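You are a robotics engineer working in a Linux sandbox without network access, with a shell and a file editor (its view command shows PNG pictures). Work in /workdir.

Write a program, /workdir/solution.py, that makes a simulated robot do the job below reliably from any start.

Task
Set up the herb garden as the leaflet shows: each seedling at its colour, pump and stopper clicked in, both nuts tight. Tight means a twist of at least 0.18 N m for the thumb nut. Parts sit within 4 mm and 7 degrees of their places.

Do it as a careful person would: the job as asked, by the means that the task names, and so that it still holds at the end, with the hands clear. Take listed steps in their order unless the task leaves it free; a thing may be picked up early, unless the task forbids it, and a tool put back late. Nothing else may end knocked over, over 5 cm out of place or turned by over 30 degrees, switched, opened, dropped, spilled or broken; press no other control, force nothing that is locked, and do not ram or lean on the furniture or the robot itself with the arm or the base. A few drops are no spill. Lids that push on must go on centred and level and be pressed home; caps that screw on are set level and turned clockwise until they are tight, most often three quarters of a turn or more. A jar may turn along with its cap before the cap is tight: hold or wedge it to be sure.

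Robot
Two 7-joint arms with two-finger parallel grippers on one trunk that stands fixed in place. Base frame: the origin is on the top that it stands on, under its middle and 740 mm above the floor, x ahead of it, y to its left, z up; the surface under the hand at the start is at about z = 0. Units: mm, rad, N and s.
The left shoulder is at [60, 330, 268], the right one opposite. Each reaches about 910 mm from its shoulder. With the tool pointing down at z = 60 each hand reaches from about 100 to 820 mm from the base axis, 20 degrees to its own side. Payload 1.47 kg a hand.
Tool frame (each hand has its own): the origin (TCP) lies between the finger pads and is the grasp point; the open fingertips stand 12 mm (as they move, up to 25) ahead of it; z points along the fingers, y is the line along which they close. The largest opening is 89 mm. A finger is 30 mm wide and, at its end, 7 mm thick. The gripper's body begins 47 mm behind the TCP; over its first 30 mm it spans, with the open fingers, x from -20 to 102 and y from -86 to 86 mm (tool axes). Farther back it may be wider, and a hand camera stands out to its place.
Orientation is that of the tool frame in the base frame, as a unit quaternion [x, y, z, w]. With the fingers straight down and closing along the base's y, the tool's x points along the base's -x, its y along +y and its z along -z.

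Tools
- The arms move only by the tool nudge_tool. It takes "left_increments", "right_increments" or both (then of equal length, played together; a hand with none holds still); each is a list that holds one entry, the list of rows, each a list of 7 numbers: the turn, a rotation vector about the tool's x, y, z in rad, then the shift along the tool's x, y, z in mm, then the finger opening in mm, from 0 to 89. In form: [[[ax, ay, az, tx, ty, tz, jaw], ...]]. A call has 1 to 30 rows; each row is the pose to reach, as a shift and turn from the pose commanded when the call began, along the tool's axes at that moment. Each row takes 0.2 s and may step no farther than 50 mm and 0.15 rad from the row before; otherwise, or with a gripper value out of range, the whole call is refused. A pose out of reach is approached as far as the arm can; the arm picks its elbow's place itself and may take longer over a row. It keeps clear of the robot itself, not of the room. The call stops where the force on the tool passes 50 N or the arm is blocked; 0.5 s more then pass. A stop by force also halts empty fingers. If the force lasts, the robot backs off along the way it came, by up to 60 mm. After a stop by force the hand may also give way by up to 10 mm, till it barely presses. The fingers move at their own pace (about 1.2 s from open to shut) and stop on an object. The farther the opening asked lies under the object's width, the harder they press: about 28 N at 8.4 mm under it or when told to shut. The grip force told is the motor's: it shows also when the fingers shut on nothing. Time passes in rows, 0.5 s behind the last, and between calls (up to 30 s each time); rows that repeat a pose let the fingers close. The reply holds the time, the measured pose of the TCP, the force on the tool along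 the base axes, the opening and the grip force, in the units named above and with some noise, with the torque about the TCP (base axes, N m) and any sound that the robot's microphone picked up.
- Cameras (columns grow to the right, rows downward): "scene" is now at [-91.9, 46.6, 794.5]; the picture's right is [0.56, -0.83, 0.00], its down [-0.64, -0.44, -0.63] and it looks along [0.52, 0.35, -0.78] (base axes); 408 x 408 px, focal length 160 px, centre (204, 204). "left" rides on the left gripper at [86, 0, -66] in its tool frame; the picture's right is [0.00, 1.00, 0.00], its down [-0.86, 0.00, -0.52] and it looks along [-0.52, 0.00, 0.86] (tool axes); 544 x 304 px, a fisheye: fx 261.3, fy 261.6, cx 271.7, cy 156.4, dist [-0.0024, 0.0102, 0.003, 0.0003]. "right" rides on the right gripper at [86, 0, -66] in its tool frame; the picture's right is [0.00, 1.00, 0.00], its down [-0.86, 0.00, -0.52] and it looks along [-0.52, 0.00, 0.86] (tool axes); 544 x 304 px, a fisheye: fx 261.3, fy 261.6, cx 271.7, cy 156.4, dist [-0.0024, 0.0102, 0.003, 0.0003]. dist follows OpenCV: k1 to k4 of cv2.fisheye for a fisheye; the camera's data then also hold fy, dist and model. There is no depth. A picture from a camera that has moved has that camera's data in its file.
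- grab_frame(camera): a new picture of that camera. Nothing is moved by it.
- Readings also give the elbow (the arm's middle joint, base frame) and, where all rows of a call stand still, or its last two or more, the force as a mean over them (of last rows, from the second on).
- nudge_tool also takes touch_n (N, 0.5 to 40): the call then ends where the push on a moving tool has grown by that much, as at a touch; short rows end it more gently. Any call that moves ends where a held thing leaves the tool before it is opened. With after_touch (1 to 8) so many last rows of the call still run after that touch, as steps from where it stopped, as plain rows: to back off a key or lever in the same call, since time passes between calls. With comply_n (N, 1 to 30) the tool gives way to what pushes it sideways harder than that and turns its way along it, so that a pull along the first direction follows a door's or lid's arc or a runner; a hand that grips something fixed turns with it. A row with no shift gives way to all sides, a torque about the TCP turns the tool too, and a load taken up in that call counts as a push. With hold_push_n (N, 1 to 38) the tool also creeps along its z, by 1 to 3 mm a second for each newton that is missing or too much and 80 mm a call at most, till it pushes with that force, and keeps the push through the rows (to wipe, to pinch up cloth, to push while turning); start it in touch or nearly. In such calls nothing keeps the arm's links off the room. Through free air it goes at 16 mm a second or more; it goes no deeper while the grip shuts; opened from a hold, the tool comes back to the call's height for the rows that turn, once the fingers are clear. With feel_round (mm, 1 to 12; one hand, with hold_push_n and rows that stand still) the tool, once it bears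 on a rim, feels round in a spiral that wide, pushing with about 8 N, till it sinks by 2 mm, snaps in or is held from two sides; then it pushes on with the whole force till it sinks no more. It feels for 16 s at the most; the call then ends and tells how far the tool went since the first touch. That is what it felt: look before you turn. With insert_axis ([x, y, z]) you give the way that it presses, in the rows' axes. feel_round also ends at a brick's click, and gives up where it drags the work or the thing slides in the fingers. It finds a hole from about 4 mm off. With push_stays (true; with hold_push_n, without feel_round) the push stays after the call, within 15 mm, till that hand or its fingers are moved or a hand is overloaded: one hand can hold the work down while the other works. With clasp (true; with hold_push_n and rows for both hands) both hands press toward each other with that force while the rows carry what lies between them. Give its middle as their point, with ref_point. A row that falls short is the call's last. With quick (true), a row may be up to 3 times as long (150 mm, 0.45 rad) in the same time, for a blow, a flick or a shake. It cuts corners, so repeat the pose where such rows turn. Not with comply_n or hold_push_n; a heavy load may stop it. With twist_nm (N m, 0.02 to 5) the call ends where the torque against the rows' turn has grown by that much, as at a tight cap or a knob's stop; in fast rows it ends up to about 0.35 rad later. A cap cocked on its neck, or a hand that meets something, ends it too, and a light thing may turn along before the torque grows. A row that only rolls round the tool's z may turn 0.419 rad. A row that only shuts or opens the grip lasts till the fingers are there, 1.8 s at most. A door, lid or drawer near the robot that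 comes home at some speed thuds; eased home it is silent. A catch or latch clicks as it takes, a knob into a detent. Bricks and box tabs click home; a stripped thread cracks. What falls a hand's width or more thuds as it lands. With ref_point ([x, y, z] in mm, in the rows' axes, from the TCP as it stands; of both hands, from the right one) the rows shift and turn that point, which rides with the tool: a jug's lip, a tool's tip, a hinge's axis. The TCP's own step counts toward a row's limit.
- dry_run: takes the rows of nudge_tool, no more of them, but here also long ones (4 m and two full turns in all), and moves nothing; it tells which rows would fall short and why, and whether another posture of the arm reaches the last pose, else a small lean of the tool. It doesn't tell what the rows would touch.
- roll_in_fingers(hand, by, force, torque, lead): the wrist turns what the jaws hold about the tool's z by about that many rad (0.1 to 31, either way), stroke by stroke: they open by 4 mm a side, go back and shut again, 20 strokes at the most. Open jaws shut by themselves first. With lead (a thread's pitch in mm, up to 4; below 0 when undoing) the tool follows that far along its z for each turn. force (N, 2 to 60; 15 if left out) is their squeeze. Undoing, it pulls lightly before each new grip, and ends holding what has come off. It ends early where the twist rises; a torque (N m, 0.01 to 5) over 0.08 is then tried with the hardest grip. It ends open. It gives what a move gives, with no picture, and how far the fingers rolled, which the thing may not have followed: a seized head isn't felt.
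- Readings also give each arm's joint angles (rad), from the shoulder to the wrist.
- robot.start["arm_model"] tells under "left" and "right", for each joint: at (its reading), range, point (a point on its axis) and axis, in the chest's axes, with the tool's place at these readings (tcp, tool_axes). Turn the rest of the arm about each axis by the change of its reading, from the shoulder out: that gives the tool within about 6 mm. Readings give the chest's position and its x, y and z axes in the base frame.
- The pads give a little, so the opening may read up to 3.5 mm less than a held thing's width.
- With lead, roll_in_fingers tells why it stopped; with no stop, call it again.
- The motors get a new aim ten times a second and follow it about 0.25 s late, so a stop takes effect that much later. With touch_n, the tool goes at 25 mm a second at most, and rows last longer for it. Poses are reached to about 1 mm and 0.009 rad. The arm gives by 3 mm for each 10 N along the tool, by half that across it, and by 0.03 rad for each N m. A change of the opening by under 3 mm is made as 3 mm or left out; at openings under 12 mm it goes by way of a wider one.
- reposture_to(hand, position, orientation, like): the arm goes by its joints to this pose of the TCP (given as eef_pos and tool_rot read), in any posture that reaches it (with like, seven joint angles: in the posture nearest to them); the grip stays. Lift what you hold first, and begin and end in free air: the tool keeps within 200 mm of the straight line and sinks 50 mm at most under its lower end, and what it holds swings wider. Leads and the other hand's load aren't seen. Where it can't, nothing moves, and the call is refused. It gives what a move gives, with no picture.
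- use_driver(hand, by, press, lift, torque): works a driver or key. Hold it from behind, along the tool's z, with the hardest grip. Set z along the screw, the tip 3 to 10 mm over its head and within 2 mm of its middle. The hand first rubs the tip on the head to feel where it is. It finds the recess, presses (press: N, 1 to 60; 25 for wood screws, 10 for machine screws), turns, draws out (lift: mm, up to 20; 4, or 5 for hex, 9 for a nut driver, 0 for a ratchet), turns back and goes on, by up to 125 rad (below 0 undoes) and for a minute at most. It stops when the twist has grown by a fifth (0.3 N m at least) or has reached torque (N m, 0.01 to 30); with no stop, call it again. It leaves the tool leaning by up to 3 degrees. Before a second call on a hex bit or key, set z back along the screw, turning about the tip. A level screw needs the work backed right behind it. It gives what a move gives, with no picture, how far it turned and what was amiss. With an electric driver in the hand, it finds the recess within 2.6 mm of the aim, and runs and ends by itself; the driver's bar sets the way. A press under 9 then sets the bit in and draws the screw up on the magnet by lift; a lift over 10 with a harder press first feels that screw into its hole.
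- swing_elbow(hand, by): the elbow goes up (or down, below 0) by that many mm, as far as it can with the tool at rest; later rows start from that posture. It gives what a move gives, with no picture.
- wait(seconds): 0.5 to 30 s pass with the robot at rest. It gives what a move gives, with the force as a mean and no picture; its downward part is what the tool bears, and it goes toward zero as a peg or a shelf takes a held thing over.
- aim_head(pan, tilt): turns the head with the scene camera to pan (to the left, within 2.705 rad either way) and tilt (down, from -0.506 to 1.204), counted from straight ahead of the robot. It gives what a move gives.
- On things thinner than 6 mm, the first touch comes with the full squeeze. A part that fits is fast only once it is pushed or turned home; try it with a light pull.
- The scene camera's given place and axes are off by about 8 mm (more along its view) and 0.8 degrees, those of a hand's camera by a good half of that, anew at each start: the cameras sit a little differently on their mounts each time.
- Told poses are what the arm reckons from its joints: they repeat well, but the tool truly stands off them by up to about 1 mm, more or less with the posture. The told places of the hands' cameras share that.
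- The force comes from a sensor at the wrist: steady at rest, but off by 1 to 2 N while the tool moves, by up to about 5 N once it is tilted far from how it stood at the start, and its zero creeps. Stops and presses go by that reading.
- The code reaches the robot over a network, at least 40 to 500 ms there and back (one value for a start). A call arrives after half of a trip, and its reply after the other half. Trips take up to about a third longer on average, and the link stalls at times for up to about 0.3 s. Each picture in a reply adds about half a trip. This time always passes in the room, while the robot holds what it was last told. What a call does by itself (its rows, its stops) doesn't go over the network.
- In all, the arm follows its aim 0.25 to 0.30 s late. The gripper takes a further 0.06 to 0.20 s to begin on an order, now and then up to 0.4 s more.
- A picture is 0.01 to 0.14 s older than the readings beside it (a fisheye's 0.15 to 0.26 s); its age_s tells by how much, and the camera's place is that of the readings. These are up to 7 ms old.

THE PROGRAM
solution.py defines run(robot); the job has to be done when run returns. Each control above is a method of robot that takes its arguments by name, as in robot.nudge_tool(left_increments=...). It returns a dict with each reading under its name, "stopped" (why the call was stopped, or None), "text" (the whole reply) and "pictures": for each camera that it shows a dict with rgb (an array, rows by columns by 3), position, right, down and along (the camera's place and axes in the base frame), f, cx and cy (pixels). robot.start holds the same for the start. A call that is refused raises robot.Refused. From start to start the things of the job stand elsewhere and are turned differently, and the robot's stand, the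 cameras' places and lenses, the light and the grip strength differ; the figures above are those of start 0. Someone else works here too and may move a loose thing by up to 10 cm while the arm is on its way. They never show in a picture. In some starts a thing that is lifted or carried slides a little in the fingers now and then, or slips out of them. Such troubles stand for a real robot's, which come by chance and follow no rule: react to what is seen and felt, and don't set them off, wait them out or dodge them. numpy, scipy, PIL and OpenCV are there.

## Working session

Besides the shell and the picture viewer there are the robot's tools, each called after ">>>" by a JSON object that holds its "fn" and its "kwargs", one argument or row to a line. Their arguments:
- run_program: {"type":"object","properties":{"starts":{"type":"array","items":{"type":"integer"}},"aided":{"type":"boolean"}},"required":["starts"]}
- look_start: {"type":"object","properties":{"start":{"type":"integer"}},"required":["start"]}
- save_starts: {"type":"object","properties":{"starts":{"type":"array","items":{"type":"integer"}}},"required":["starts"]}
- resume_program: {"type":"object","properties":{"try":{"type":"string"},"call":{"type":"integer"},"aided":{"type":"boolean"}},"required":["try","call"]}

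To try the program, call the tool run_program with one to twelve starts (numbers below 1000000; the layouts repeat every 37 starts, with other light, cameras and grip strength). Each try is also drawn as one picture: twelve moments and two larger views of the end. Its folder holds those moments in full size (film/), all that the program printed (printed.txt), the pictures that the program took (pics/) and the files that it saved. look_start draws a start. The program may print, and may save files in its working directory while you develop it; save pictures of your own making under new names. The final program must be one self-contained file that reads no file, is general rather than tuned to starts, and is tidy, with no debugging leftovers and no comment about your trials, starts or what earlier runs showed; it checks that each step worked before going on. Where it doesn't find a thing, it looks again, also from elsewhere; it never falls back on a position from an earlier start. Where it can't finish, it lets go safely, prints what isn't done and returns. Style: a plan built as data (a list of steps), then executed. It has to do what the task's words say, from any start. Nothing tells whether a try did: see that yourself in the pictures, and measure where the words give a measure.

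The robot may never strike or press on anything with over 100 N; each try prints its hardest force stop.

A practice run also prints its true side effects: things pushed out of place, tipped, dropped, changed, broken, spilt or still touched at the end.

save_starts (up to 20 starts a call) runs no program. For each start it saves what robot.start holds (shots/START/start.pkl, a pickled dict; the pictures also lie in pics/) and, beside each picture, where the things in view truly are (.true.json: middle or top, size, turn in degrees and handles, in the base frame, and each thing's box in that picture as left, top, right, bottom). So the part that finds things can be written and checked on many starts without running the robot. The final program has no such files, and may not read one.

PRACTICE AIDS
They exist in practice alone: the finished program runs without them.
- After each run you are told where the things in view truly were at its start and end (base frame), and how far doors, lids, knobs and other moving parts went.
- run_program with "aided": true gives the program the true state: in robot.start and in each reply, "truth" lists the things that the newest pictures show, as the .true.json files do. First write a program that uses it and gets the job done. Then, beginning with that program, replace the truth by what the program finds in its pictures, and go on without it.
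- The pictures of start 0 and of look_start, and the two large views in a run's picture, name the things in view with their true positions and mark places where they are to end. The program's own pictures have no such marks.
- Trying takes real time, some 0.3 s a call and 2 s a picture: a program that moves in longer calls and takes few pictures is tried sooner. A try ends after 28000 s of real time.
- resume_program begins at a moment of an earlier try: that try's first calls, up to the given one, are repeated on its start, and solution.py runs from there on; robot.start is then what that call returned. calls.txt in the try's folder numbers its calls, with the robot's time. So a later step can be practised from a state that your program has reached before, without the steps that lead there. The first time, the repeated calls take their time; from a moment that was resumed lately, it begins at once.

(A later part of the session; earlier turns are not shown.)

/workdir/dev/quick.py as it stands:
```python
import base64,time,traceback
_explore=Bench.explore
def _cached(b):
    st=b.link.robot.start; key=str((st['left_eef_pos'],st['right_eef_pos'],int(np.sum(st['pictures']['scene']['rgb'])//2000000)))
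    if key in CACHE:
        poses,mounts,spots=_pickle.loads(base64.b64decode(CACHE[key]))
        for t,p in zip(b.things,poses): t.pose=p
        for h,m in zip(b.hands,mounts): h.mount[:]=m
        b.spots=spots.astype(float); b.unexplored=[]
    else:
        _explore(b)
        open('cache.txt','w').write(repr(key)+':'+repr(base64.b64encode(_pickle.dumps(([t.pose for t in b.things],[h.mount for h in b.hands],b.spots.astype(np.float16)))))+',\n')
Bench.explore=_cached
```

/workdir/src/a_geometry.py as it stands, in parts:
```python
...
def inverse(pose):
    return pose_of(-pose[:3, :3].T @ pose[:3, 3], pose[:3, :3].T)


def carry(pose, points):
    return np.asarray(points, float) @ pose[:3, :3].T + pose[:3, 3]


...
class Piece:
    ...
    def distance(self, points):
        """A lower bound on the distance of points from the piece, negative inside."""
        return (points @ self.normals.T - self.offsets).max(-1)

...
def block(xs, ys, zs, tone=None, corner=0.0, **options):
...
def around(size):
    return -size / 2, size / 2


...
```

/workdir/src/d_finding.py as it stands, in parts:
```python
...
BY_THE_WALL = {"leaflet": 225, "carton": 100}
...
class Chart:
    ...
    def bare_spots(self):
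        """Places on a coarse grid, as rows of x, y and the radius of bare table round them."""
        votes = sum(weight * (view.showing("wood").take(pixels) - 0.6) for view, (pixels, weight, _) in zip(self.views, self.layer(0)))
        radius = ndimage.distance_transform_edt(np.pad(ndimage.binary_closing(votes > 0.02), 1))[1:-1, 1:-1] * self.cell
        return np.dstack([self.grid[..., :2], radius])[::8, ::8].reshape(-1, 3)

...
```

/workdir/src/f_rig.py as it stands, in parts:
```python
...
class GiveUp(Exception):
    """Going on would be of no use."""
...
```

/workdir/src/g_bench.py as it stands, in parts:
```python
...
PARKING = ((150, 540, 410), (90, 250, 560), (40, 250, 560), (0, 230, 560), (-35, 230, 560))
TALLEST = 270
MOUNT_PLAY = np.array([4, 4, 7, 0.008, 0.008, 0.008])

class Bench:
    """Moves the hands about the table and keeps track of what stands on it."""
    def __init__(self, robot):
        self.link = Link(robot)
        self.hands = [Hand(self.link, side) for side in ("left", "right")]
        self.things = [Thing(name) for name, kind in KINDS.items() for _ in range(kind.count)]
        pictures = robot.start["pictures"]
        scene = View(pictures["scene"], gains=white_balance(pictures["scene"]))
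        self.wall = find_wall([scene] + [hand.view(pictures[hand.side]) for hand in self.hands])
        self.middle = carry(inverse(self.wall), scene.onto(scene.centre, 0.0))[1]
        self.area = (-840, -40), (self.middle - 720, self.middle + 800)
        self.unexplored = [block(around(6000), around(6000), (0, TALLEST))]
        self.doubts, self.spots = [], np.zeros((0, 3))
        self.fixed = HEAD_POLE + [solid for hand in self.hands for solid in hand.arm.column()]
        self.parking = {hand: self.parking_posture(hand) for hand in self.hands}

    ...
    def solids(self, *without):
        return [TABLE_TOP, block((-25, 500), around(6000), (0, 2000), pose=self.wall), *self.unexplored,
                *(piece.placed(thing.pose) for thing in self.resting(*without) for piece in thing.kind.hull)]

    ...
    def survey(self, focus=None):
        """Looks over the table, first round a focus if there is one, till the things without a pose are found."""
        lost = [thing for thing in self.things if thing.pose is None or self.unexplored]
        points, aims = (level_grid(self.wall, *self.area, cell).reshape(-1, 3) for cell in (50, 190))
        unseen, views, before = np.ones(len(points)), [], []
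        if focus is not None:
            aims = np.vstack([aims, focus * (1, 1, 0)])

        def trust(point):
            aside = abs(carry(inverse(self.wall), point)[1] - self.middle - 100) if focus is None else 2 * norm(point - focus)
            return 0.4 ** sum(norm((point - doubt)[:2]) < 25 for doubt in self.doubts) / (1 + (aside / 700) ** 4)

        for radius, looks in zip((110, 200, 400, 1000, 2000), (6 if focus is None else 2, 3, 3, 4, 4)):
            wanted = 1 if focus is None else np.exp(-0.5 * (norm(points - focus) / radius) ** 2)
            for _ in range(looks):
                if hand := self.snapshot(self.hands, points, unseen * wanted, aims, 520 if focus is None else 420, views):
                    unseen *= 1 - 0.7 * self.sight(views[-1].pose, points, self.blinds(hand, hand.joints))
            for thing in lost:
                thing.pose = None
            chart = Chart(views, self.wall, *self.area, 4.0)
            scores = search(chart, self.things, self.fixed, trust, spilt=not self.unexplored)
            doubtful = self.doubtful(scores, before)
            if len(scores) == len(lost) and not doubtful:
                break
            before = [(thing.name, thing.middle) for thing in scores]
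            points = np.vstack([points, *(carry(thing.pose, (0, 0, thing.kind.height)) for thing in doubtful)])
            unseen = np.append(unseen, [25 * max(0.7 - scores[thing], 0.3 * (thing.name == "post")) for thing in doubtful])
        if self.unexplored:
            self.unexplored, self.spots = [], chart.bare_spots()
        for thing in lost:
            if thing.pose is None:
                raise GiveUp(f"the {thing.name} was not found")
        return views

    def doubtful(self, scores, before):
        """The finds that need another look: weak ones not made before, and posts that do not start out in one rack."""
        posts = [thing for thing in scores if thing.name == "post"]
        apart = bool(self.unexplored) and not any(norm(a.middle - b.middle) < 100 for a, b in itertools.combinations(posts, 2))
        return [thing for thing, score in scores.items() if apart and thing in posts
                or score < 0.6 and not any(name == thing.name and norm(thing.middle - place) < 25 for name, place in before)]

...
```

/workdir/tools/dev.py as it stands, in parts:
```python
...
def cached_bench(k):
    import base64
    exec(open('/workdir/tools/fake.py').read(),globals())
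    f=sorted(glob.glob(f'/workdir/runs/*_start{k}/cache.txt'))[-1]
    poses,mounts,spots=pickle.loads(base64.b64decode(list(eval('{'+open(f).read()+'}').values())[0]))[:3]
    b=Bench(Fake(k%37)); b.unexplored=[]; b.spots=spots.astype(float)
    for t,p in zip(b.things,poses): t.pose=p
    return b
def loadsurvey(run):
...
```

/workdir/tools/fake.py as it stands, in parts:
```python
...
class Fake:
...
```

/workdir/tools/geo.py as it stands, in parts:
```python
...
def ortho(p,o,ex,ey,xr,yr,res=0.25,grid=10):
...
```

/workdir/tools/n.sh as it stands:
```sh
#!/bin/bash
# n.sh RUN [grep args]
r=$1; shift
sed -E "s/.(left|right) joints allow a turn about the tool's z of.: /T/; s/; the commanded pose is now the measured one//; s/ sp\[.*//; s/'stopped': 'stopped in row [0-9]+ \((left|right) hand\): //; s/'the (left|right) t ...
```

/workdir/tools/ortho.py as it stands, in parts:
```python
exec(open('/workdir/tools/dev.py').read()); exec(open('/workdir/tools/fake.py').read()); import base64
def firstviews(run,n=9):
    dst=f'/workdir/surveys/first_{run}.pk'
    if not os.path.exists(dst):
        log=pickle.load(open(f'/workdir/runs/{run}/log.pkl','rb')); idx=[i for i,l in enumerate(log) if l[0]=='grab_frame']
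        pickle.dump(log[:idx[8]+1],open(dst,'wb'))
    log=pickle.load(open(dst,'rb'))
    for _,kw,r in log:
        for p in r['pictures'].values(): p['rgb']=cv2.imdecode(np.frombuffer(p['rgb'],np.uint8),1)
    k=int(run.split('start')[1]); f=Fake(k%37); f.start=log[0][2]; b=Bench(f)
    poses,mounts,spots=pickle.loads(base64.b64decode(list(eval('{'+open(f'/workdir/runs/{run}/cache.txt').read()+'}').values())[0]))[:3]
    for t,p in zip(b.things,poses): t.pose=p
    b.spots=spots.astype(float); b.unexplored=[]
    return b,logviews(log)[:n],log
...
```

View /workdir/pics/m.png

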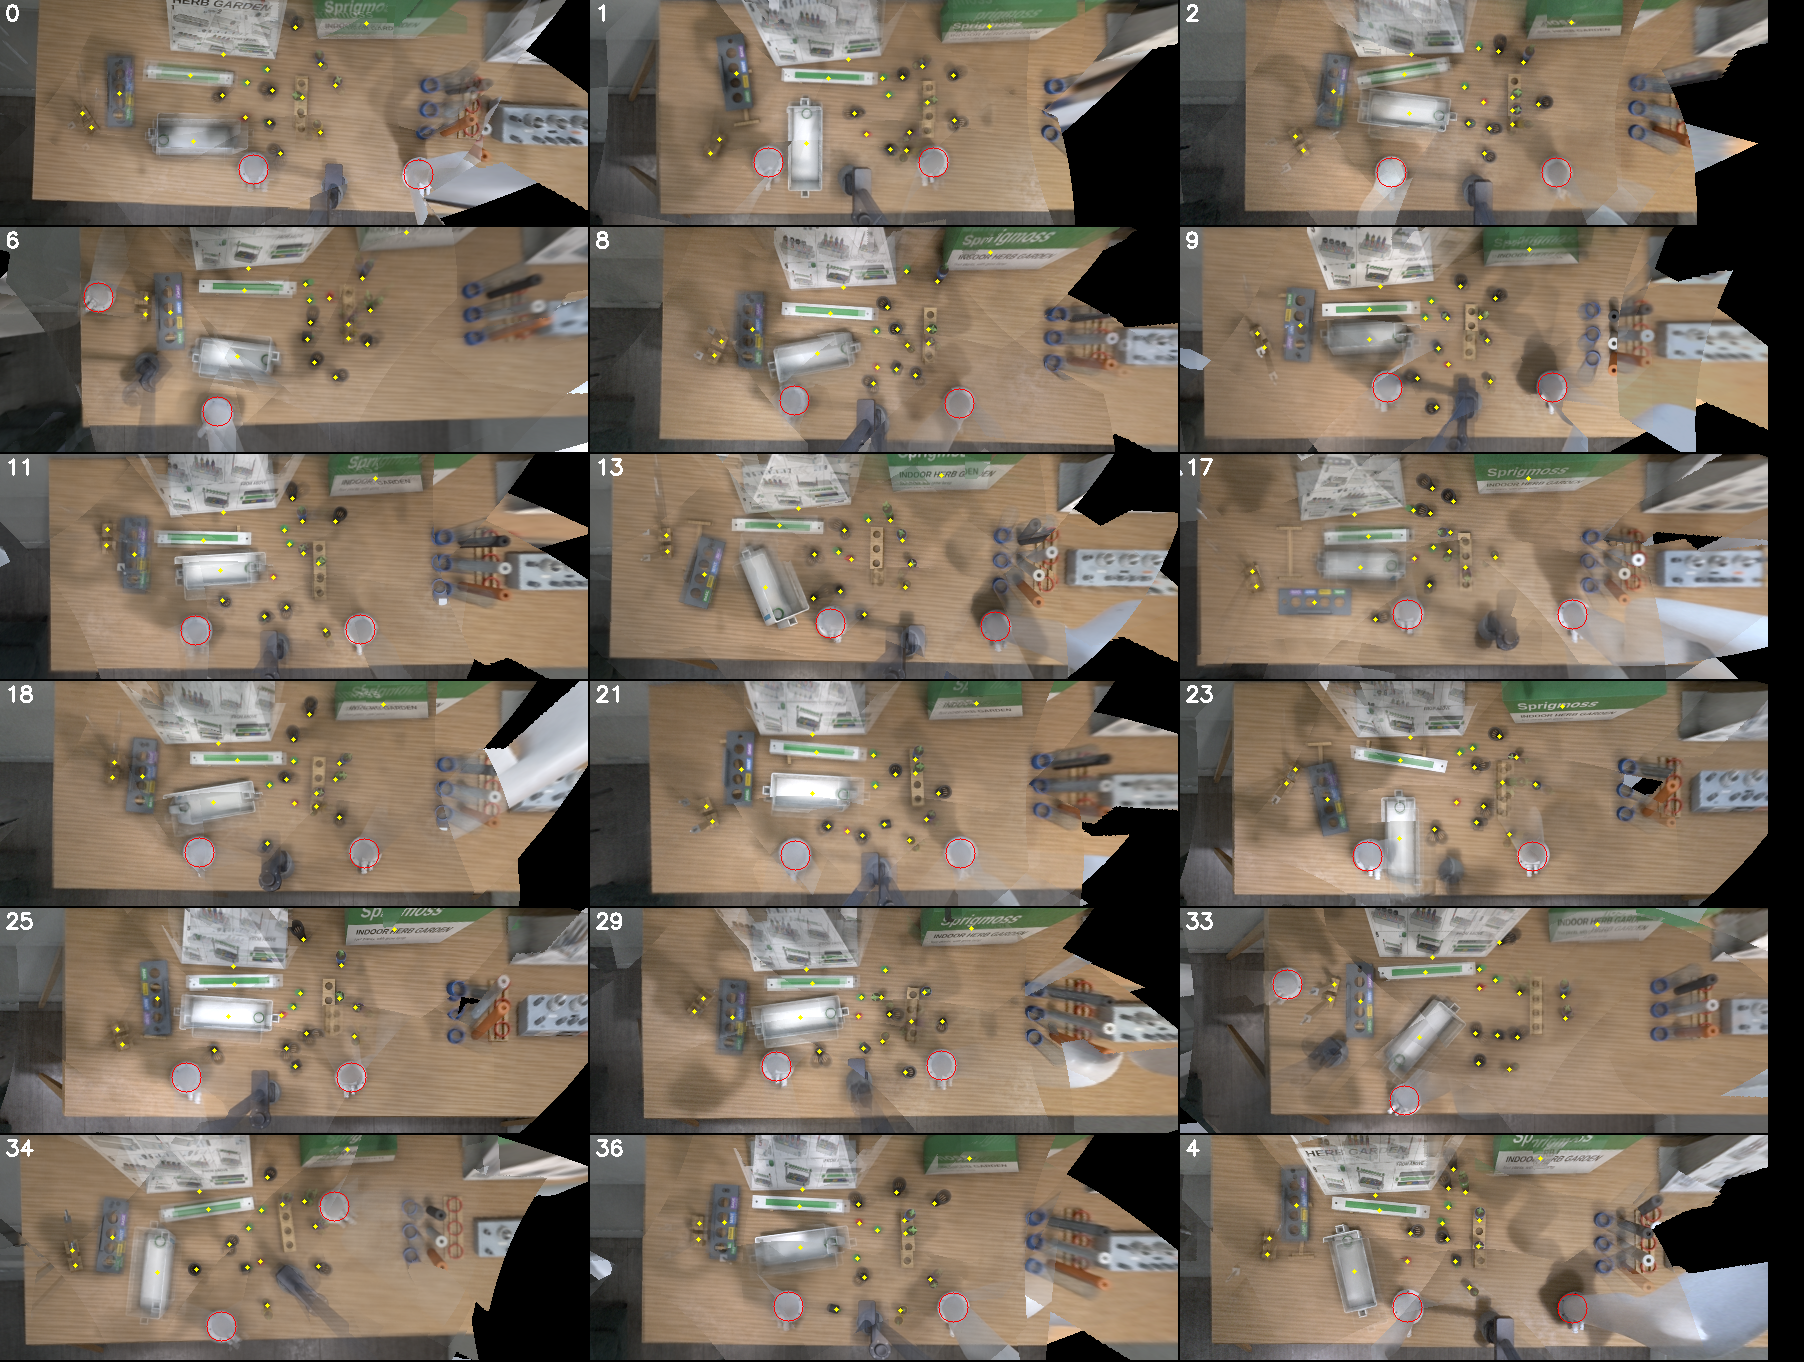

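```bash
cd /workdir; python3 - <<'E'
import sys; sys.path.insert(0,'/workdir/tools'); from sub import sub
sub('g_bench.py','''TALLEST = 270
''','''TALLEST, ELBOW_ROOM = 270, 270
''')
sub('g_bench.py','''        self.unexplored = [block(around(6000), around(6000), (0, TALLEST))]
''','''        self.explored, self.clutter = False, [block(around(6000), around(6000), (0, TALLEST))]
''')
sub('g_bench.py','''*self.unexplored,''','''*self.clutter,''')
sub('g_bench.py','''thing.pose is None or self.unexplored]''','''thing.pose is None or not self.explored]''')
sub('g_bench.py','''spilt=not self.unexplored''','''spilt=self.explored''')
sub('g_bench.py','''        if self.unexplored:
            self.unexplored, self.spots = [], chart.bare_spots()
        for thing in lost:
            if thing.pose is None:
                raise GiveUp(f"the {thing.name} was not found")
        return views
''','''        for thing in lost:
            if thing.pose is None:
                raise GiveUp(f"the {thing.name} was not found")
        if not self.explored:
            self.spots = chart.bare_spots()
            self.fence()
        return views

    def fence(self):
        """Opens the kit's own stretch of the table to the hands. Whatever stands beyond it is only passed over."""
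        ys = [carry(inverse(self.wall), thing.middle)[1] for thing in self.things if thing.name not in BY_THE_WALL]
        ends = (-3000, min(ys) - ELBOW_ROOM), (max(ys) + ELBOW_ROOM, 3000)
        self.explored, self.clutter = True, [block((-1000, 0), end, (0, TALLEST), pose=self.wall) for end in ends]
''')
sub('g_bench.py','''apart = bool(self.unexplored) and not any(''','''apart = not self.explored and not any(''')
sub('g_bench.py','''        def trust(point):
''','''        def trust(point):
            if self.explored and any(solid.distance(point) < 0 for solid in self.clutter):
                return 0.0
''')
for f in('dev/quick.py','tools/dev.py','tools/ortho.py'):
    s=open('/workdir/'+f).read()
    s=s.replace("b.spots=spots.astype(float); b.unexplored=[]","b.spots=spots.astype(float); b.fence()").replace("b=Bench(Fake(k%37)); b.unexplored=[]; b.spots=spots.astype(float)\n    for t,p in zip(b.things,poses): t.pose=p\n","b=Bench(Fake(k%37)); b.spots=spots.astype(float)\n    for t,p in zip(b.things,poses): t.pose=p\n    b.fence()\n")
    open('/workdir/'+f,'w').write(s)
E
grep -n unexplored src/*.py dev/quick.py tools/dev.py tools/ortho.py tools/fake.py; cat tools/fake.py; for r in 41 80 45 46; do echo == $r; tools/n.sh 033_start$r | grep -B9 -A5 TROUBLE | cut -c1-175 | grep -v "locate \(basket\|sage\|mint\|basil\|nut\) q0.[6-9]"| head -64; done
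```

```text
# kinematic stand-in for the robot, for checking plans without the simulator
class Fake:
    class Refused(Exception): pass
    def __init__(s,k):
        s.start=pickle.load(open(f'/workdir/shots/{k}/start.pkl','rb')); s.st={a:b for a,b in s.start.items()}; s.arm={h:Arm(s.start,h) for h in('left','right')}; s.rows=0
    def reply(s,**kw): return {**s.st,'stopped':None,'text':'',**kw}
    def nudge_tool(s,**kw):
        for h in s.arm:
            if h+'_increments' not in kw: continue
            rows=np.array(kw[h+'_increments'][0]); assert 1<=len(rows)<=30,len(rows)
            P=pose_of(s.st[h+'_eef_pos'],Rotation.from_quat(s.st[h+'_tool_rot']).as_matrix()); prev=P; q=np.array(s.st[h+'_joint angles'])
            for r in rows:
                N=displaced(P,np.r_[r[3:6],r[:3]]); assert norm(origin(N)-origin(prev))<50 and norm(turn_between(prev,N))<.15; prev=N
                q[0]+=q[2]*.1; q[2]*=.9
                q=s.arm[h].postures([N],q)[0][0]
            s.st.update({h+'_eef_pos':origin(N),h+'_tool_rot':Rotation.from_matrix(N[:3,:3]).as_quat(),h+'_joint angles':q,h+'_gripper_width':rows[-1,6]}); s.st['time_s']=round(s.st['time_s']+.2*len(rows)+.6,1)
        return s.reply()
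    def grab_frame(s,camera): return s.reply()
    def swing_elbow(s,hand,by): return s.reply()
    def reposture_to(s,hand,position,orientation,like):
        s.st.update({hand+'_eef_pos':position,hand+'_tool_rot':orientation,hand+'_joint angles':like}); s.st['time_s']+=2; return s.reply()
== 41
 169   342 pick deck left c1.6 pitch 0 at [462.4 775.4 14.7]
 174   350 locate deck q0.72 n516 [0.4 -0.4 -0.6][0.3 0.5 -0.3] at [462.7 775.0 14.0] T[0.2 0.0 -0.0]t0
 176   356 locate deck q0.72 n567 [-0.1 -0.2 -0.1][0.0 0.1 -0.0] at [462.6 774.8 13.9] T[0.3 0.2 0.1]t0
 179   362 gripped left p[462.7 816.5 47.2] F[-0.7 0.6 -0.3] M[-0.03 -0.15 0.01] w12.0 g27.1 off[0.1 0.1 -0.0] 
 185   373 load deck q0.76 n567 [0.1 -0.7 -0.0][0.0 0.1 0.0] T[0.4 -0.6 -0.1]t0
 185   373 load deck q0.78 n567 [0.3 -0.5 0.3][-0.2 0.1 0.0] T[0.4 -0.6 -0.1]t0
 190   382 dipped left p[195.7 586.4 112.4] F[-0.1 0.1 -1.2] M[0.02 -0.04 0.01] w12.0 g27.1 off[-0.2 -0.4 0.1] 
 191   384 slid left p[190.8 579.1 112.6] F[0.8 1.2 -1.2] M[0.10 -0.05 0.00] w12.0 g27.6 off[0.2 0.3 0.3] 
 192   387 levelled left p[191.9 586.1 106.8] F[-4.1 -7.1 22.6] M[0.00 0.01 -0.02] w12.0 g28.2 off[0.1 1.8 10.4] 
 193   389 TROUBLE the deck does not go in
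 195   391 load deck q0.23 n566 [-0.3 0.6 0.0][0.0 0.3 -0.0] T[0.5 -1.0 -5.1]t2
 195   391 load deck q0.77 n567 [-0.6 -0.3 -4.8][1.3 0.3 0.0] T[0.5 -1.0 -5.1]t2
 200   400 dipped left p[195.9 587.6 116.3] F[-0.2 0.4 -2.0] M[0.00 -0.01 0.00] w12.0 g27.4 off 
 201   402 slid left p[190.5 580.1 116.3] F[2.3 0.4 -0.9] M[0.00 -0.02 0.25] w12.0 g27.7 off[-0.1 0.4 0.0] 
 202   404 levelled left p[191.8 586.2 106.6] F[-3.8 -4.8 13.5] M[0.02 0.08 -0.04] w12.0 g27.3 off[-0.1 0.7 6.4] 
 203   407 TROUBLE the deck does not go in
 207   411 load deck q0.69 n588 [0.2 0.1 0.0][0.0 0.3 -0.0] T[0.7 -0.3 0.2]t0
 207   411 load deck q0.70 n591 [0.3 0.3 0.2][-0.1 0.3 -0.0] T[0.7 -0.3 0.2]t0
 208   415 lowered left p[130.3 766.2 47.9] F[-0.3 0.1 -2.0] M[0.05 -0.04 0.01] w12.0 g27.6 off[0.9 1.1 7.7] 
 213   422 load deck q0.56 n595 [-1.1 -1.0 0.0][0.0 0.4 -0.0] T[-0.4 -0.2 1.2]t0
 213   422 load deck q0.70 n594 [-0.3 -0.0 0.8][-0.7 0.2 0.0] T[-0.4 -0.2 1.2]t0
--
 595  1137 load lamp q0.75 n99 [0.0 0.4 -0.0] T[8.6 -0.1 -1.2]t12
 595  1137 load lamp q0.75 n99 [-0.2 0.4 0.0][0.1 -0.0 -0.0] T[8.6 -0.1 -1.2]t12
 600  1146 lowered left p[194.9 539.5 249.9] F[-0.6 -0.1 -2.4] M[0.04 -0.08 0.01] w47.2 g27.7 off[-0.2 0.4 29.7] 
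 601  1163 felt left p[195.3 539.5 249.9] F[0.3 -0.2 4.0] M[0.04 0.07 0.06] w47.2 g28.0 off {T[3.84, -5.236], went: [-0.5, -1.2, -0.1]}
 602  1164 lowered left p[195.1 539.5 249.9] F[-0.2 0.1 -1.6] M[0.04 -0.13 0.01] w47.2 g27.9 off[-0.2 0.0 29.7] 
 603  1182 felt left p[195.0 538.8 249.7] F[-0.7 -0.5 6.3] M[-0.06 0.02 0.24] w47.2 g28.1 off {T[3.84, -5.236], went: [-0.1, -0.8, -0.3]}
 604  1183 lowered left p[195.1 538.4 249.7] F[-1.0 -0.4 -0.1] M[0.07 -0.14 0.02] w47.2 g28.2 off[0.1 -0.4 29.5] 
 605  1200 felt left p[200.6 539.4 249.6] F[-2.0 0.6 4.9] M[-0.02 -0.06 0.00] w47.2 g27.7 off {T[3.84, -5.236], went: [5.8, 1.4, 0.1]}
 606  1202 lowered left p[200.5 539.5 249.6] F[-1.2 0.3 -0.1] M[-0.02 -0.15 0.01] w47.2 g27.8 off[-0.1 0.1 29.4] 
 607  1204 TROUBLE the lamp does not go in
 612  1212 load lamp q0.73 n92 [0.1 0.6 -0.1][-0.0 -0.6 -0.0] T[8.2 -0.6 -0.9]t10
 612  1212 load lamp q0.72 n92 [1.7 0.1 -0.3][-2.0 -0.9 -0.0] T[8.2 -0.6 -0.9]t10
 614  1215 load lamp q0.72 n92 [0.1 0.7 -0.0][-0.0 -0.5 0.0] T[8.1 -0.5 -0.2]t10
 614  1215 load lamp q0.76 n92 [3.3 1.2 -0.1][2.0 -0.5 0.0] T[8.1 -0.5 -0.2]t10
 619  1224 lowered left p[204.1 542.4 249.9] F[-0.5 -0.3 -0.6] M[0.00 0.17 0.02] w47.2 g27.8 off[-0.5 0.0 29.7] 
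== 80
 329   758 locate deck q0.34 n475 [0.7 -0.3 0.0][0.0 0.0 -0.1] at [274.1 -238.7 60.0] T[-1.1 0.7 0.0]t0
 337   773 locate deck q0.44 n496 [-0.1 0.1 0.0][0.0 0.0 -0.1] at [274.1 -238.5 60.0] T[-1.1 0.5 0.0]t0
 337   773 STEP basket
 337   773 pick basket right c1.2 pitch 10 at [577.0 -352.6 0.0]
 347   795 gripped right p[579.2 -353.6 67.3] F[0.3 -0.3 0.7] M[0.01 0.01 -0.03] w47.7 g18.2 off[0.6 -0.4 0.5] 
 349   799 TROUBLE stopped in row 4 (right hand): the held thing left the tool
 365   824 pick basket right c1.2 pitch 10 at [470.4 -475.1 0.0]
 374   848 gripped right p[471.6 -475.3 67.7] F[0.4 -0.3 0.8] M[0.01 0.02 -0.02] w47.7 g16.2 off[-0.5 -0.4 0.9] 
== 45
 101   201 STEP pump
 101   201 pick pump left c8.5 pitch 60 at [214.5 -85.9 16.8]
 121   261 locate pump q0.79 n111 [0.0 -4.0 -2.7][-2.1 0.0 -0.0] at [215.6 -90.7 16.8] T[-1.5 2.4 0.2]t90
 121   261 locate stopper q0.91 n39 [-2.1 2.6 0.0][0.0 0.0 -2.6] at [198.2 -3.2 0.0]
 121   261 locate thyme q0.74 n98 [2.6 -4.0 -0.1] at [289.6 -123.9 0.6] T[-2.6 2.9 -0.6]t0
 123   268 locate pump q0.79 n154 [0.0 -0.1 -0.3][0.3 0.0 0.0] at [215.9 -90.9 16.8] T[-1.8 2.7 0.2]t90
 126   275 gripped left p[193.3 -81.2 31.3] F[0.5 -0.8 2.8] M[-0.09 0.18 -0.02] w33.6 g24.5 off[-0.1 -0.1 1.0] 
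 127   278 TROUBLE stopped in row 10 (left hand): the held thing left the tool
 169   349 locate pump q0.72 n218 [0.0 2.5 0.5][0.3 0.0 0.0] at [276.3 -78.3 16.8] T[-0.4 1.4 0.2]t90
 169   349 pick thyme left c0.0 pitch 0 at [289.6 -123.9 0.6]
 189   387 locate thyme q0.00 n89 [0.9 -3.3 0.0] at [290.6 -127.2 0.6] T[42.4 -1.8 -27.6]t83
 189   387 TROUBLE the thyme is not where it was
 233   459 locate thyme q0.56 n251 [0.1 1.1 -1.0][-0.1 0.0 -0.0] at [302.4 -158.4 13.1] T[0.3 -0.6 -2.3]t83
 233   459 pick pump left c0.4 pitch 90 at [276.3 -78.3 16.8]
 251   519 locate pump q0.74 n96 [0.0 -1.4 -0.9][-0.4 0.0 -0.0] at [276.0 -76.7 16.8] T[-0.1 -0.1 0.2]t90
 251   519 locate stopper q0.89 n41 [2.2 -1.7 0.0][0.0 0.0 1.3] at [196.9 -0.7 0.0]
 251   519 locate sage q0.54 n110 [-1.7 -0.2 0.5] at [297.0 -204.1 4.6] T[1.0 -0.9 -0.6]t0
--
 293   614 gripped right p[435.0 -138.0 28.6] F[-0.5 0.5 -0.5] M[0.06 -0.01 -0.03] w33.6 g24.0 off[0.4 1.0 -0.3] 
 302   632 lowered right p[445.5 -136.0 28.8] F[-0.7 0.5 -0.6] M[-0.04 0.05 0.06] w33.6 g24.5 off[-0.2 0.5 -1.2] 
 304   636 pick pump right c0.8 pitch 10 at [434.3 -133.4 0.0]
 308   641 locate pump q0.88 n98 [-0.8 -0.9 0.0] at [433.4 -134.3 0.0] T[0.6 1.3 0.0]t0
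 308   641 locate thyme q0.72 n74 [-0.1 2.7 0.7][1.2 -0.0 0.1] at [303.8 -157.8 13.1] T[-1.3 -1.1 -2.3]t83
 310   646 locate pump q0.83 n132 [-0.0 0.1 0.0] at [433.4 -134.2 0.0] T[0.6 1.2 0.0]t0
 313   654 gripped right p[434.9 -133.0 44.6] F[-0.3 0.8 -0.9] M[-0.14 -0.02 0.03] w34.0 g25.4 off[-0.5 0.1 0.3] 
 316   660 TROUBLE stopped (right hand): the held thing left the tool
 332   682 locate pump q0.81 n244 [0.0 0.8 0.2][0.9 0.0 0.0] at [442.2 -134.5 16.8] T[0.3 1.8 0.2]t90
 332   682 pick pump right c6.5 pitch 50 at [442.2 -134.5 16.8]
 336   700 locate pump q0.78 n139 [0.0 -0.5 -1.2][-0.4 0.0 -0.0] at [441.9 -133.3 16.8] T[0.7 0.7 0.2]t90
 336   700 locate thyme q0.57 n107 [0.0 2.0 -0.1][-2.1 -0.0 -0.3] at [305.2 -159.3 13.1] T[-3.7 1.6 -2.3]t83
--
 795  1567 locate tank q0.87 n135 [-0.7 -0.4 0.0][0.0 0.0 0.1] at [246.9 243.3 -0.0] T[0.1 -1.3 0.0]t0
 795  1567 locate post q0.68 n62 [0.2 0.6 0.0][0.0 0.0 -0.1] at [278.6 82.6 6.0] T[0.4 -1.6 0.0]t0
 795  1567 STEP lamp
 817  1606 locate tank q0.89 n341 [1.9 -0.5 0.0][0.0 0.0 -0.2] at [246.8 241.3 -0.0] T[0.2 0.7 0.0]t0
 817  1606 pick lamp right c0.0 pitch 0 at [411.3 191.7 12.8]
 822  1616 locate lamp q0.91 n255 [-2.0 -0.6 0.8][-0.3 -0.2 -0.1] at [411.8 189.6 13.6] T[0.2 0.5 0.4]t0
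 824  1621 locate lamp q0.81 n220 [-1.1 0.8 -1.2][4.8 0.8 -0.1] at [411.0 188.5 12.4] T[0.4 1.5 1.6]t0
 827  1628 gripped right p[412.9 188.3 38.0] F[0.0 0.2 -0.1] M[-0.13 0.04 -0.03] w46.7 g27.2 off[-0.2 -0.3 0.0] 
 828  1630 TROUBLE the right hand has no clear way to [247. 242. 312.]
 832  1638 load lamp q0.53 n121 [0.2 0.1 -0.0][0.0 -1.0 -0.0] T[-2.5 -0.2 0.8]t1
 832  1638 load lamp q0.58 n121 [2.5 0.9 -1.5][6.0 0.1 -0.0] T[-2.5 -0.2 0.8]t1
 834  1641 load lamp q0.54 n121 [0.0 -0.4 -0.0] T[-1.7 0.1 -0.3]t1
 834  1641 load lamp q0.54 n119 [1.4 0.5 0.4][2.3 -1.8 0.0] T[-1.7 0.1 -0.3]t1
 840  1654 lowered right p[246.7 241.6 221.4] F[0.2 0.1 -2.4] M[-0.13 0.03 -0.01] w46.0 g26.0 off[-0.2 0.5 -0.2] 
== 46
 523   956 lowered right p[259.3 323.7 109.1] F[0.4 0.6 1.3] M[-0.12 0.07 0.03] w32.4 g18.2 off[-0.1 0.5 1.6] 
 527   962 locate deck q0.50 n262 [0.8 0.5 0.0][0.0 0.0 -0.2] at [250.6 398.9 60.0] T[-0.6 1.1 0.0]t0
 527   962 locate sage q0.54 n34 [0.7 -1.1 0.0] at [255.9 324.3 29.0] T[0.1 0.7 0.0]t0
 527   962 STEP post
 527   962 pick post left c0.0 pitch 0 at [217.4 819.4 6.0]
 542   987 locate post q0.61 n67 [-0.1 0.3 0.0][0.0 0.0 4.5] at [217.1 819.2 6.0] T[-2.1 0.8 0.0]t0
 542   987 locate post q0.56 n56 [-0.3 -0.1 0.0][0.0 0.0 2.1] at [274.1 847.4 6.0] T[-1.1 1.6 0.0]t0
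 544   992 locate post q0.54 n94 [0.6 0.6 0.0][0.0 0.0 -2.7] at [216.4 819.4 6.0] T[-1.4 0.6 -0.0]t0
 547   999 gripped left p[216.4 819.8 188.5] F[0.1 0.5 0.6] M[-0.10 -0.01 0.00] w15.8 g22.8 off[0.0 0.4 -0.3] 
 548  1001 TROUBLE stopped in row 8 (left hand): the held thing left the tool
 574  1039 locate post q0.55 n190 [0.1 0.1 0.0][0.0 0.0 90.4] at [216.5 820.0 6.0] T[-1.5 0.0 0.0]t0
 574  1039 pick post left c0.0 pitch 0 at [216.5 820.0 6.0]
 578  1043 locate post q0.61 n67 [-0.2 0.4 0.0][0.0 0.0 1.9] at [216.2 819.6 6.0] T[-1.2 0.4 0.0]t0
 578  1043 locate post q0.58 n54 [-0.6 0.4 0.0][0.0 0.0 0.1] at [273.4 847.5 6.0] T[-0.4 1.5 0.0]t0
 580  1048 locate post q0.57 n95 [-0.3 -0.1 0.0][0.0 0.0 -0.7] at [216.5 819.4 6.0] T[-1.5 0.6 0.0]t0
--
 589  1065 locate tank q0.66 n122 [-3.0 0.3 -0.0][0.0 0.0 0.1] at [249.6 402.9 -0.0] T[-0.6 -1.9 0.0]t0
 593  1073 lowered left p[241.5 566.7 216.8] F[0.2 0.7 0.0] M[-0.14 0.02 -0.01] w15.8 g25.6 off[-0.2 -0.2 28.8] 
 596  1077 lowered left p[241.1 566.9 216.0] F[-0.2 0.5 0.5] M[-0.02 0.06 0.01] w15.8 g25.7 off[-0.6 0.0 28.0] 
 597  1081 felt left p[241.4 566.3 202.0] F[-0.3 0.9 1.2] M[-0.08 0.08 -0.01] w15.8 g26.1 off {SANK', T[4.887, -3.491], went: [0.1, -0.8, -13.9], 'stopped in row 2 (left hand)
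 598  1082 lowered left p[241.4 566.4 202.0] F[-0.4 0.5 0.8] M[-0.08 0.06 0.00] w15.8 g25.8 off[0.0 0.1 14.0] 
 599  1099 felt left p[241.6 566.0 201.2] F[0.0 4.7 6.9] M[-0.03 0.03 0.19] w15.8 g25.3 off {T[4.887, -3.491], went: [0.0, -0.4, -0.8]}
 600  1100 lowered left p[240.7 564.8 201.5] F[-0.1 1.8 0.2] M[0.02 0.00 -0.01] w15.8 g25.5 off[-0.9 -1.2 13.5] 
 601  1118 felt left p[247.1 563.6 200.6] F[-0.6 4.7 6.2] M[0.10 0.09 -0.12] w15.8 g26.2 off {T[4.887, -3.491], went: [6.3, -1.5, -0.8]}
 602  1119 lowered left p[246.4 563.3 200.7] F[-0.6 4.0 0.1] M[0.06 0.06 -0.11] w15.8 g25.7 off[-0.7 -0.3 12.7] 
 603  1121 TROUBLE the post does not go in
 605  1122 locate tank q0.74 n108 [1.9 0.5 -0.0][0.0 0.0 -1.1] at [250.2 401.0 -0.0] T[-0.2 -3.0 0.0]t0
 607  1125 locate tank q0.74 n115 [2.4 0.0 0.0] at [250.2 398.7 -0.0] T[-0.2 -0.7 0.0]t0
 609  1127 lowered left p[245.8 563.0 254.6] F[-0.1 0.5 0.8] M[-0.20 -0.02 0.00] w15.8 g25.7 off[0.3 0.3 66.6] 
 611  1130 lowered left p[245.6 562.1 253.8] F[-0.1 0.7 0.0] M[-0.16 -0.05 -0.01] w15.8 g25.9 off[0.1 1.4 65.8] 
 613  1133 lowered left p[245.4 563.4 254.3] F[-0.3 0.8 0.7] M[-0.16 -0.01 0.00] w15.8 g26.0 off[-0.0 -1.3 66.3] 
```

```bash
cd /workdir; tools/n.sh 033_start41 | grep -A7 "STEP deck" | cut -c1-175;  tools/n.sh 033_start41 | grep -A11 "STEP lamp" | cut -c1-175; tools/n.sh 033_start41 | awk '$1>=619 && $1<680' | grep -v "felt" | cut -c1-175;  tools/n.sh 033_start46 | awk '$1>=580 && $1<660' | cut -c1-160 | grep -v "^ *\(59[3-9]\|60[0-2]\) "
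```

```text
 163   334 STEP deck
 169   342 locate tank q0.79 n470 [-0.3 0.1 0.0][0.0 0.0 0.1] at [202.9 545.7 0.0] T[1.1 -0.7 0.0]t0
 169   342 pick deck left c1.6 pitch 0 at [462.4 775.4 14.7]
 174   350 locate deck q0.72 n516 [0.4 -0.4 -0.6][0.3 0.5 -0.3] at [462.7 775.0 14.0] T[0.2 0.0 -0.0]t0
 176   356 locate deck q0.72 n567 [-0.1 -0.2 -0.1][0.0 0.1 -0.0] at [462.6 774.8 13.9] T[0.3 0.2 0.1]t0
 179   362 gripped left p[462.7 816.5 47.2] F[-0.7 0.6 -0.3] M[-0.03 -0.15 0.01] w12.0 g27.1 off[0.1 0.1 -0.0] 
 185   373 load deck q0.76 n567 [0.1 -0.7 -0.0][0.0 0.1 0.0] T[0.4 -0.6 -0.1]t0
 185   373 load deck q0.78 n567 [0.3 -0.5 0.3][-0.2 0.1 0.0] T[0.4 -0.6 -0.1]t0
 572  1093 STEP lamp
 579  1106 locate tank q0.81 n345 [0.6 0.5 0.0][0.0 0.0 -0.1] at [199.9 540.7 -0.0] T[0.1 -0.7 0.0]t0
 579  1106 pick lamp left c0.8 pitch 10 at [444.0 444.1 12.3]
 583  1113 locate lamp q0.89 n270 [-0.0 -0.0 1.0][0.5 0.5 0.0] at [444.1 444.0 13.3] T[-0.0 -0.1 0.7]t0
 585  1118 locate lamp q0.73 n177 [-3.6 1.8 -0.2][8.9 -0.7 0.0] at [442.0 440.6 13.2] T[0.8 3.5 0.9]t0
 588  1126 gripped left p[446.4 440.5 39.1] F[-1.2 0.0 1.4] M[-0.14 0.01 -0.04] w47.2 g28.1 off[0.6 0.4 0.6] 
 593  1134 load lamp q0.48 n100 [-0.1 -0.2 0.0][-0.0 0.5 0.0] T[3.7 0.1 1.7]t9
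 593  1134 load lamp q0.76 n95 [-4.7 0.9 2.2][3.0 0.4 -0.0] T[3.7 0.1 1.7]t9
 595  1137 load lamp q0.75 n99 [0.0 0.4 -0.0] T[8.6 -0.1 -1.2]t12
 595  1137 load lamp q0.75 n99 [-0.2 0.4 0.0][0.1 -0.0 -0.0] T[8.6 -0.1 -1.2]t12
 600  1146 lowered left p[194.9 539.5 249.9] F[-0.6 -0.1 -2.4] M[0.04 -0.08 0.01] w47.2 g27.7 off[-0.2 0.4 29.7] 
 601  1163 felt left p[195.3 539.5 249.9] F[0.3 -0.2 4.0] M[0.04 0.07 0.06] w47.2 g28.0 off {T[3.84, -5.236], went: [-0.5, -1.2, -0.1]}
 619  1224 lowered left p[204.1 542.4 249.9] F[-0.5 -0.3 -0.6] M[0.00 0.17 0.02] w47.2 g27.8 off[-0.5 0.0 29.7] 
 621  1243 lowered left p[203.4 541.1 249.4] F[-0.5 0.7 0.4] M[-0.02 0.04 -0.06] w46.8 g27.4 off[-0.5 -1.0 29.2] 
 623  1262 lowered left p[202.5 539.4 249.5] F[-0.5 -0.5 0.1] M[0.10 -0.05 0.02] w46.8 g27.5 off[-0.2 -0.2 29.3] 
 625  1281 lowered left p[196.4 543.1 222.1] F[-0.9 -0.4 -1.8] M[0.05 -0.06 0.02] w46.4 g27.0 off[0.0 0.3 1.9] 
 630  1289 locate tank q0.86 n121 [0.6 -0.6 0.0][0.0 0.0 -0.2] at [200.6 540.3 -0.0] T[-0.6 -0.3 0.0]t0
 630  1289 locate lamp q0.84 n201 [-0.8 -0.0 0.0][0.0 0.0 0.2] at [199.8 540.0 196.0] T[1.2 1.0 0.0]t0
 630  1289 STEP nut
 630  1289 pick nut left c1.0 pitch 0 at [459.9 168.8 0.0]
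 635  1299 locate nut q0.74 n96 [0.3 0.2 0.0] at [460.2 169.0 0.0] T[0.8 -0.0 0.5]t0
 635  1299 locate nut q0.72 n87 [0.4 0.0 0.0] at [395.7 194.5 0.0] T[0.3 -0.5 0.5]t0
 637  1303 locate nut q0.56 n136 [-0.7 -0.1 0.0] at [459.4 168.9 0.0] T[1.6 0.1 0.5]t0
 640  1310 gripped left p[458.7 168.8 28.2] F[-0.7 -0.4 -0.4] M[0.05 -0.09 0.01] w27.1 g24.0 off[-0.7 -0.1 -0.2] 
 647  1322 locate lamp q0.78 n98 [-0.6 -0.9 0.0][0.0 0.0 0.1] at [200.2 539.3 196.0] T[0.8 1.7 0.0]t0
 649  1325 locate lamp q0.81 n60 [-0.0 -0.8 0.0] at [200.4 538.5 196.0] T[0.6 2.5 0.0]t0
 649  1325 locate stud q0.71 n40 [-0.5 1.1 0.0] at [40.6 499.5 212.0]
 654  1335 lowered left p[40.0 500.1 244.3] F[-0.5 0.0 0.1] M[0.01 -0.11 0.01] w27.1 g23.4 off[-0.6 0.6 0.1] 
 656  1339 pick nut left c0.2 pitch 0 at [40.6 499.5 216.0]
 659  1342 locate nut q0.73 n96 [0.2 0.8 0.0] at [40.2 500.3 216.0] T[0.8 -0.3 -0.5]t0
 661  1346 locate nut q0.58 n136 [0.3 0.2 0.0] at [40.3 500.6 216.0] T[0.7 -0.6 -0.5]t0
 664  1405 rolled left p[39.1 500.3 246.4] F[-0.7 0.1 -0.4] M[0.01 -0.10 0.02] w41.2 g0.0 off {'fingers rolled': 14.992, 'strokes': 6}
 665  1458 rolled left p[41.2 500.7 245.6] F[-0.5 -0.3 -0.3] M[0.08 -0.07 0.00] w41.2 g0.0 off {'fingers rolled': 14.992, 'strokes': 6}
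 666  1497 rolled left p[41.4 501.0 245.3] F[-0.3 -0.3 -0.8] M[0.07 -0.04 0.01] w40.4 g0.0 off {'stopped': 'the twist at the wrist rose to the torque asked for', 'fingers roll
 669  1502 locate lamp q0.82 n301 [-1.4 0.1 0.0][0.0 0.0 0.1] at [198.6 539.4 196.0] T[2.4 0.6 0.0]t0
 669  1502 locate nut q0.67 n108 [2.0 -1.1 0.0] at [41.1 500.7 210.0] T[-0.1 0.3 -0.5]t0
 669  1502 STEP nut
 669  1502 pick nut left c1.3 pitch 0 at [395.7 194.5 0.0]
 674  1509 locate nut q0.70 n96 [-0.5 0.3 0.0] at [395.2 194.8 0.0] T[0.8 -0.8 0.5]t0
 676  1513 locate nut q0.56 n137 [0.1 -0.3 0.0] at [395.4 194.5 0.0] T[0.6 -0.5 0.5]t0
 679  1520 gripped left p[394.5 194.5 28.5] F[-1.1 -0.2 -0.4] M[0.06 -0.15 0.01] w27.1 g24.4 off[-0.9 0.0 0.1] 
 580  1048 locate post q0.57 n95 [-0.3 -0.1 0.0][0.0 0.0 -0.7] at [216.5 819.4 6.0] T[-1.5 0.6 0.0]t0
 583  1056 gripped left p[216.5 819.7 188.0] F[0.0 0.5 0.5] M[-0.15 -0.02 -0.01] w15.8 g25.4 off[0.0 0.3 -0.8] 
 587  1062 locate tank q0.81 n113 [-1.1 -1.1 0.0][0.0 0.0 -0.2] at [249.5 399.9 -0.0] T[-0.5 1.1 0.0]t0
 589  1065 locate tank q0.66 n122 [-3.0 0.3 -0.0][0.0 0.0 0.1] at [249.6 402.9 -0.0] T[-0.6 -1.9 0.0]t0
 603  1121 TROUBLE the post does not go in
 605  1122 locate tank q0.74 n108 [1.9 0.5 -0.0][0.0 0.0 -1.1] at [250.2 401.0 -0.0] T[-0.2 -3.0 0.0]t0
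 607  1125 locate tank q0.74 n115 [2.4 0.0 0.0] at [250.2 398.7 -0.0] T[-0.2 -0.7 0.0]t0
 609  1127 lowered left p[245.8 563.0 254.6] F[-0.1 0.5 0.8] M[-0.20 -0.02 0.00] w15.8 g25.7 off[0.3 0.3 66.6] 
 611  1130 lowered left p[245.6 562.1 253.8] F[-0.1 0.7 0.0] M[-0.16 -0.05 -0.01] w15.8 g25.9 off[0.1 1.4 65.8] 
 613  1133 lowered left p[245.4 563.4 254.3] F[-0.3 0.8 0.7] M[-0.16 -0.01 0.00] w15.8 g26.0 off[-0.0 -1.3 66.3] 
 619  1146 lowered left p[247.2 562.9 200.4] F[-1.0 1.4 0.6] M[0.05 0.09 -0.03] w15.8 g25.8 off[0.2 0.1 12.4] 
 620  1147 lowered left p[247.0 563.3 200.4] F[-0.6 1.0 0.8] M[-0.03 0.08 -0.03] w15.8 g25.8 off[0.0 0.5 12.4] 
 621  1164 felt left p[246.9 563.6 199.6] F[2.5 0.3 7.7] M[-0.16 -0.17 0.14] w15.8 g25.2 off {T[4.887, -3.491], went: [-0.6, 0.2, -0.8]}
 622  1166 lowered left p[246.3 563.4 199.6] F[0.2 0.9 1.3] M[-0.08 -0.02 0.02] w15.8 g25.7 off[-0.6 -0.2 11.6] 
 626  1172 locate tank q0.81 n137 [-1.0 1.9 0.0][0.0 0.0 -0.2] at [252.1 399.7 -0.0] T[-1.1 0.3 0.0]t0
 626  1172 locate post q0.59 n58 [1.1 0.4 -0.0][0.0 0.0 0.7] at [248.4 562.6 6.0] T[-0.4 1.4 0.0]t0
 626  1172 STEP post
 626  1172 pick post left c0.3 pitch 0 at [273.4 847.5 6.0]
 630  1177 locate post q0.65 n67 [0.4 0.1 0.0][0.0 0.0 88.8] at [273.7 847.7 6.0] T[-0.7 1.3 0.0]t0
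 632  1182 locate post q0.52 n96 [-0.1 -0.2 0.0][0.0 0.0 0.9] at [273.9 847.7 6.0] T[-0.9 1.3 0.0]t0
 635  1189 gripped left p[274.1 848.0 188.9] F[-0.2 0.8 0.8] M[-0.12 -0.12 -0.01] w15.8 g24.7 off[0.2 0.3 0.1] 
 641  1200 locate tank q0.77 n207 [0.8 0.2 0.0][0.0 0.0 -0.1] at [252.3 398.9 -0.0] T[-1.3 1.1 0.0]t0
 643  1202 locate tank q0.79 n207 [0.1 -0.2 0.0] at [252.2 398.8 -0.0] T[-1.2 1.2 0.0]t0
 650  1218 lowered left p[256.5 234.4 189.2] F[-0.6 0.9 0.4] M[-0.10 -0.12 -0.01] w15.8 g24.5 off[0.4 -0.5 0.3] 
 653  1222 lowered left p[256.3 235.2 189.2] F[-0.9 1.8 0.7] M[0.00 -0.06 0.00] w15.8 g24.9 off[0.2 0.3 0.3] 
 657  1228 locate tank q0.77 n205 [-0.5 0.4 -0.0] at [252.5 399.3 -0.0] T[-1.5 0.7 0.0]t0
 657  1228 locate post q0.61 n61 [-0.6 -0.0 0.0][0.0 0.0 0.8] at [256.8 235.4 6.0] T[-0.8 0.6 0.0]t0
 657  1228 STEP lamp
```

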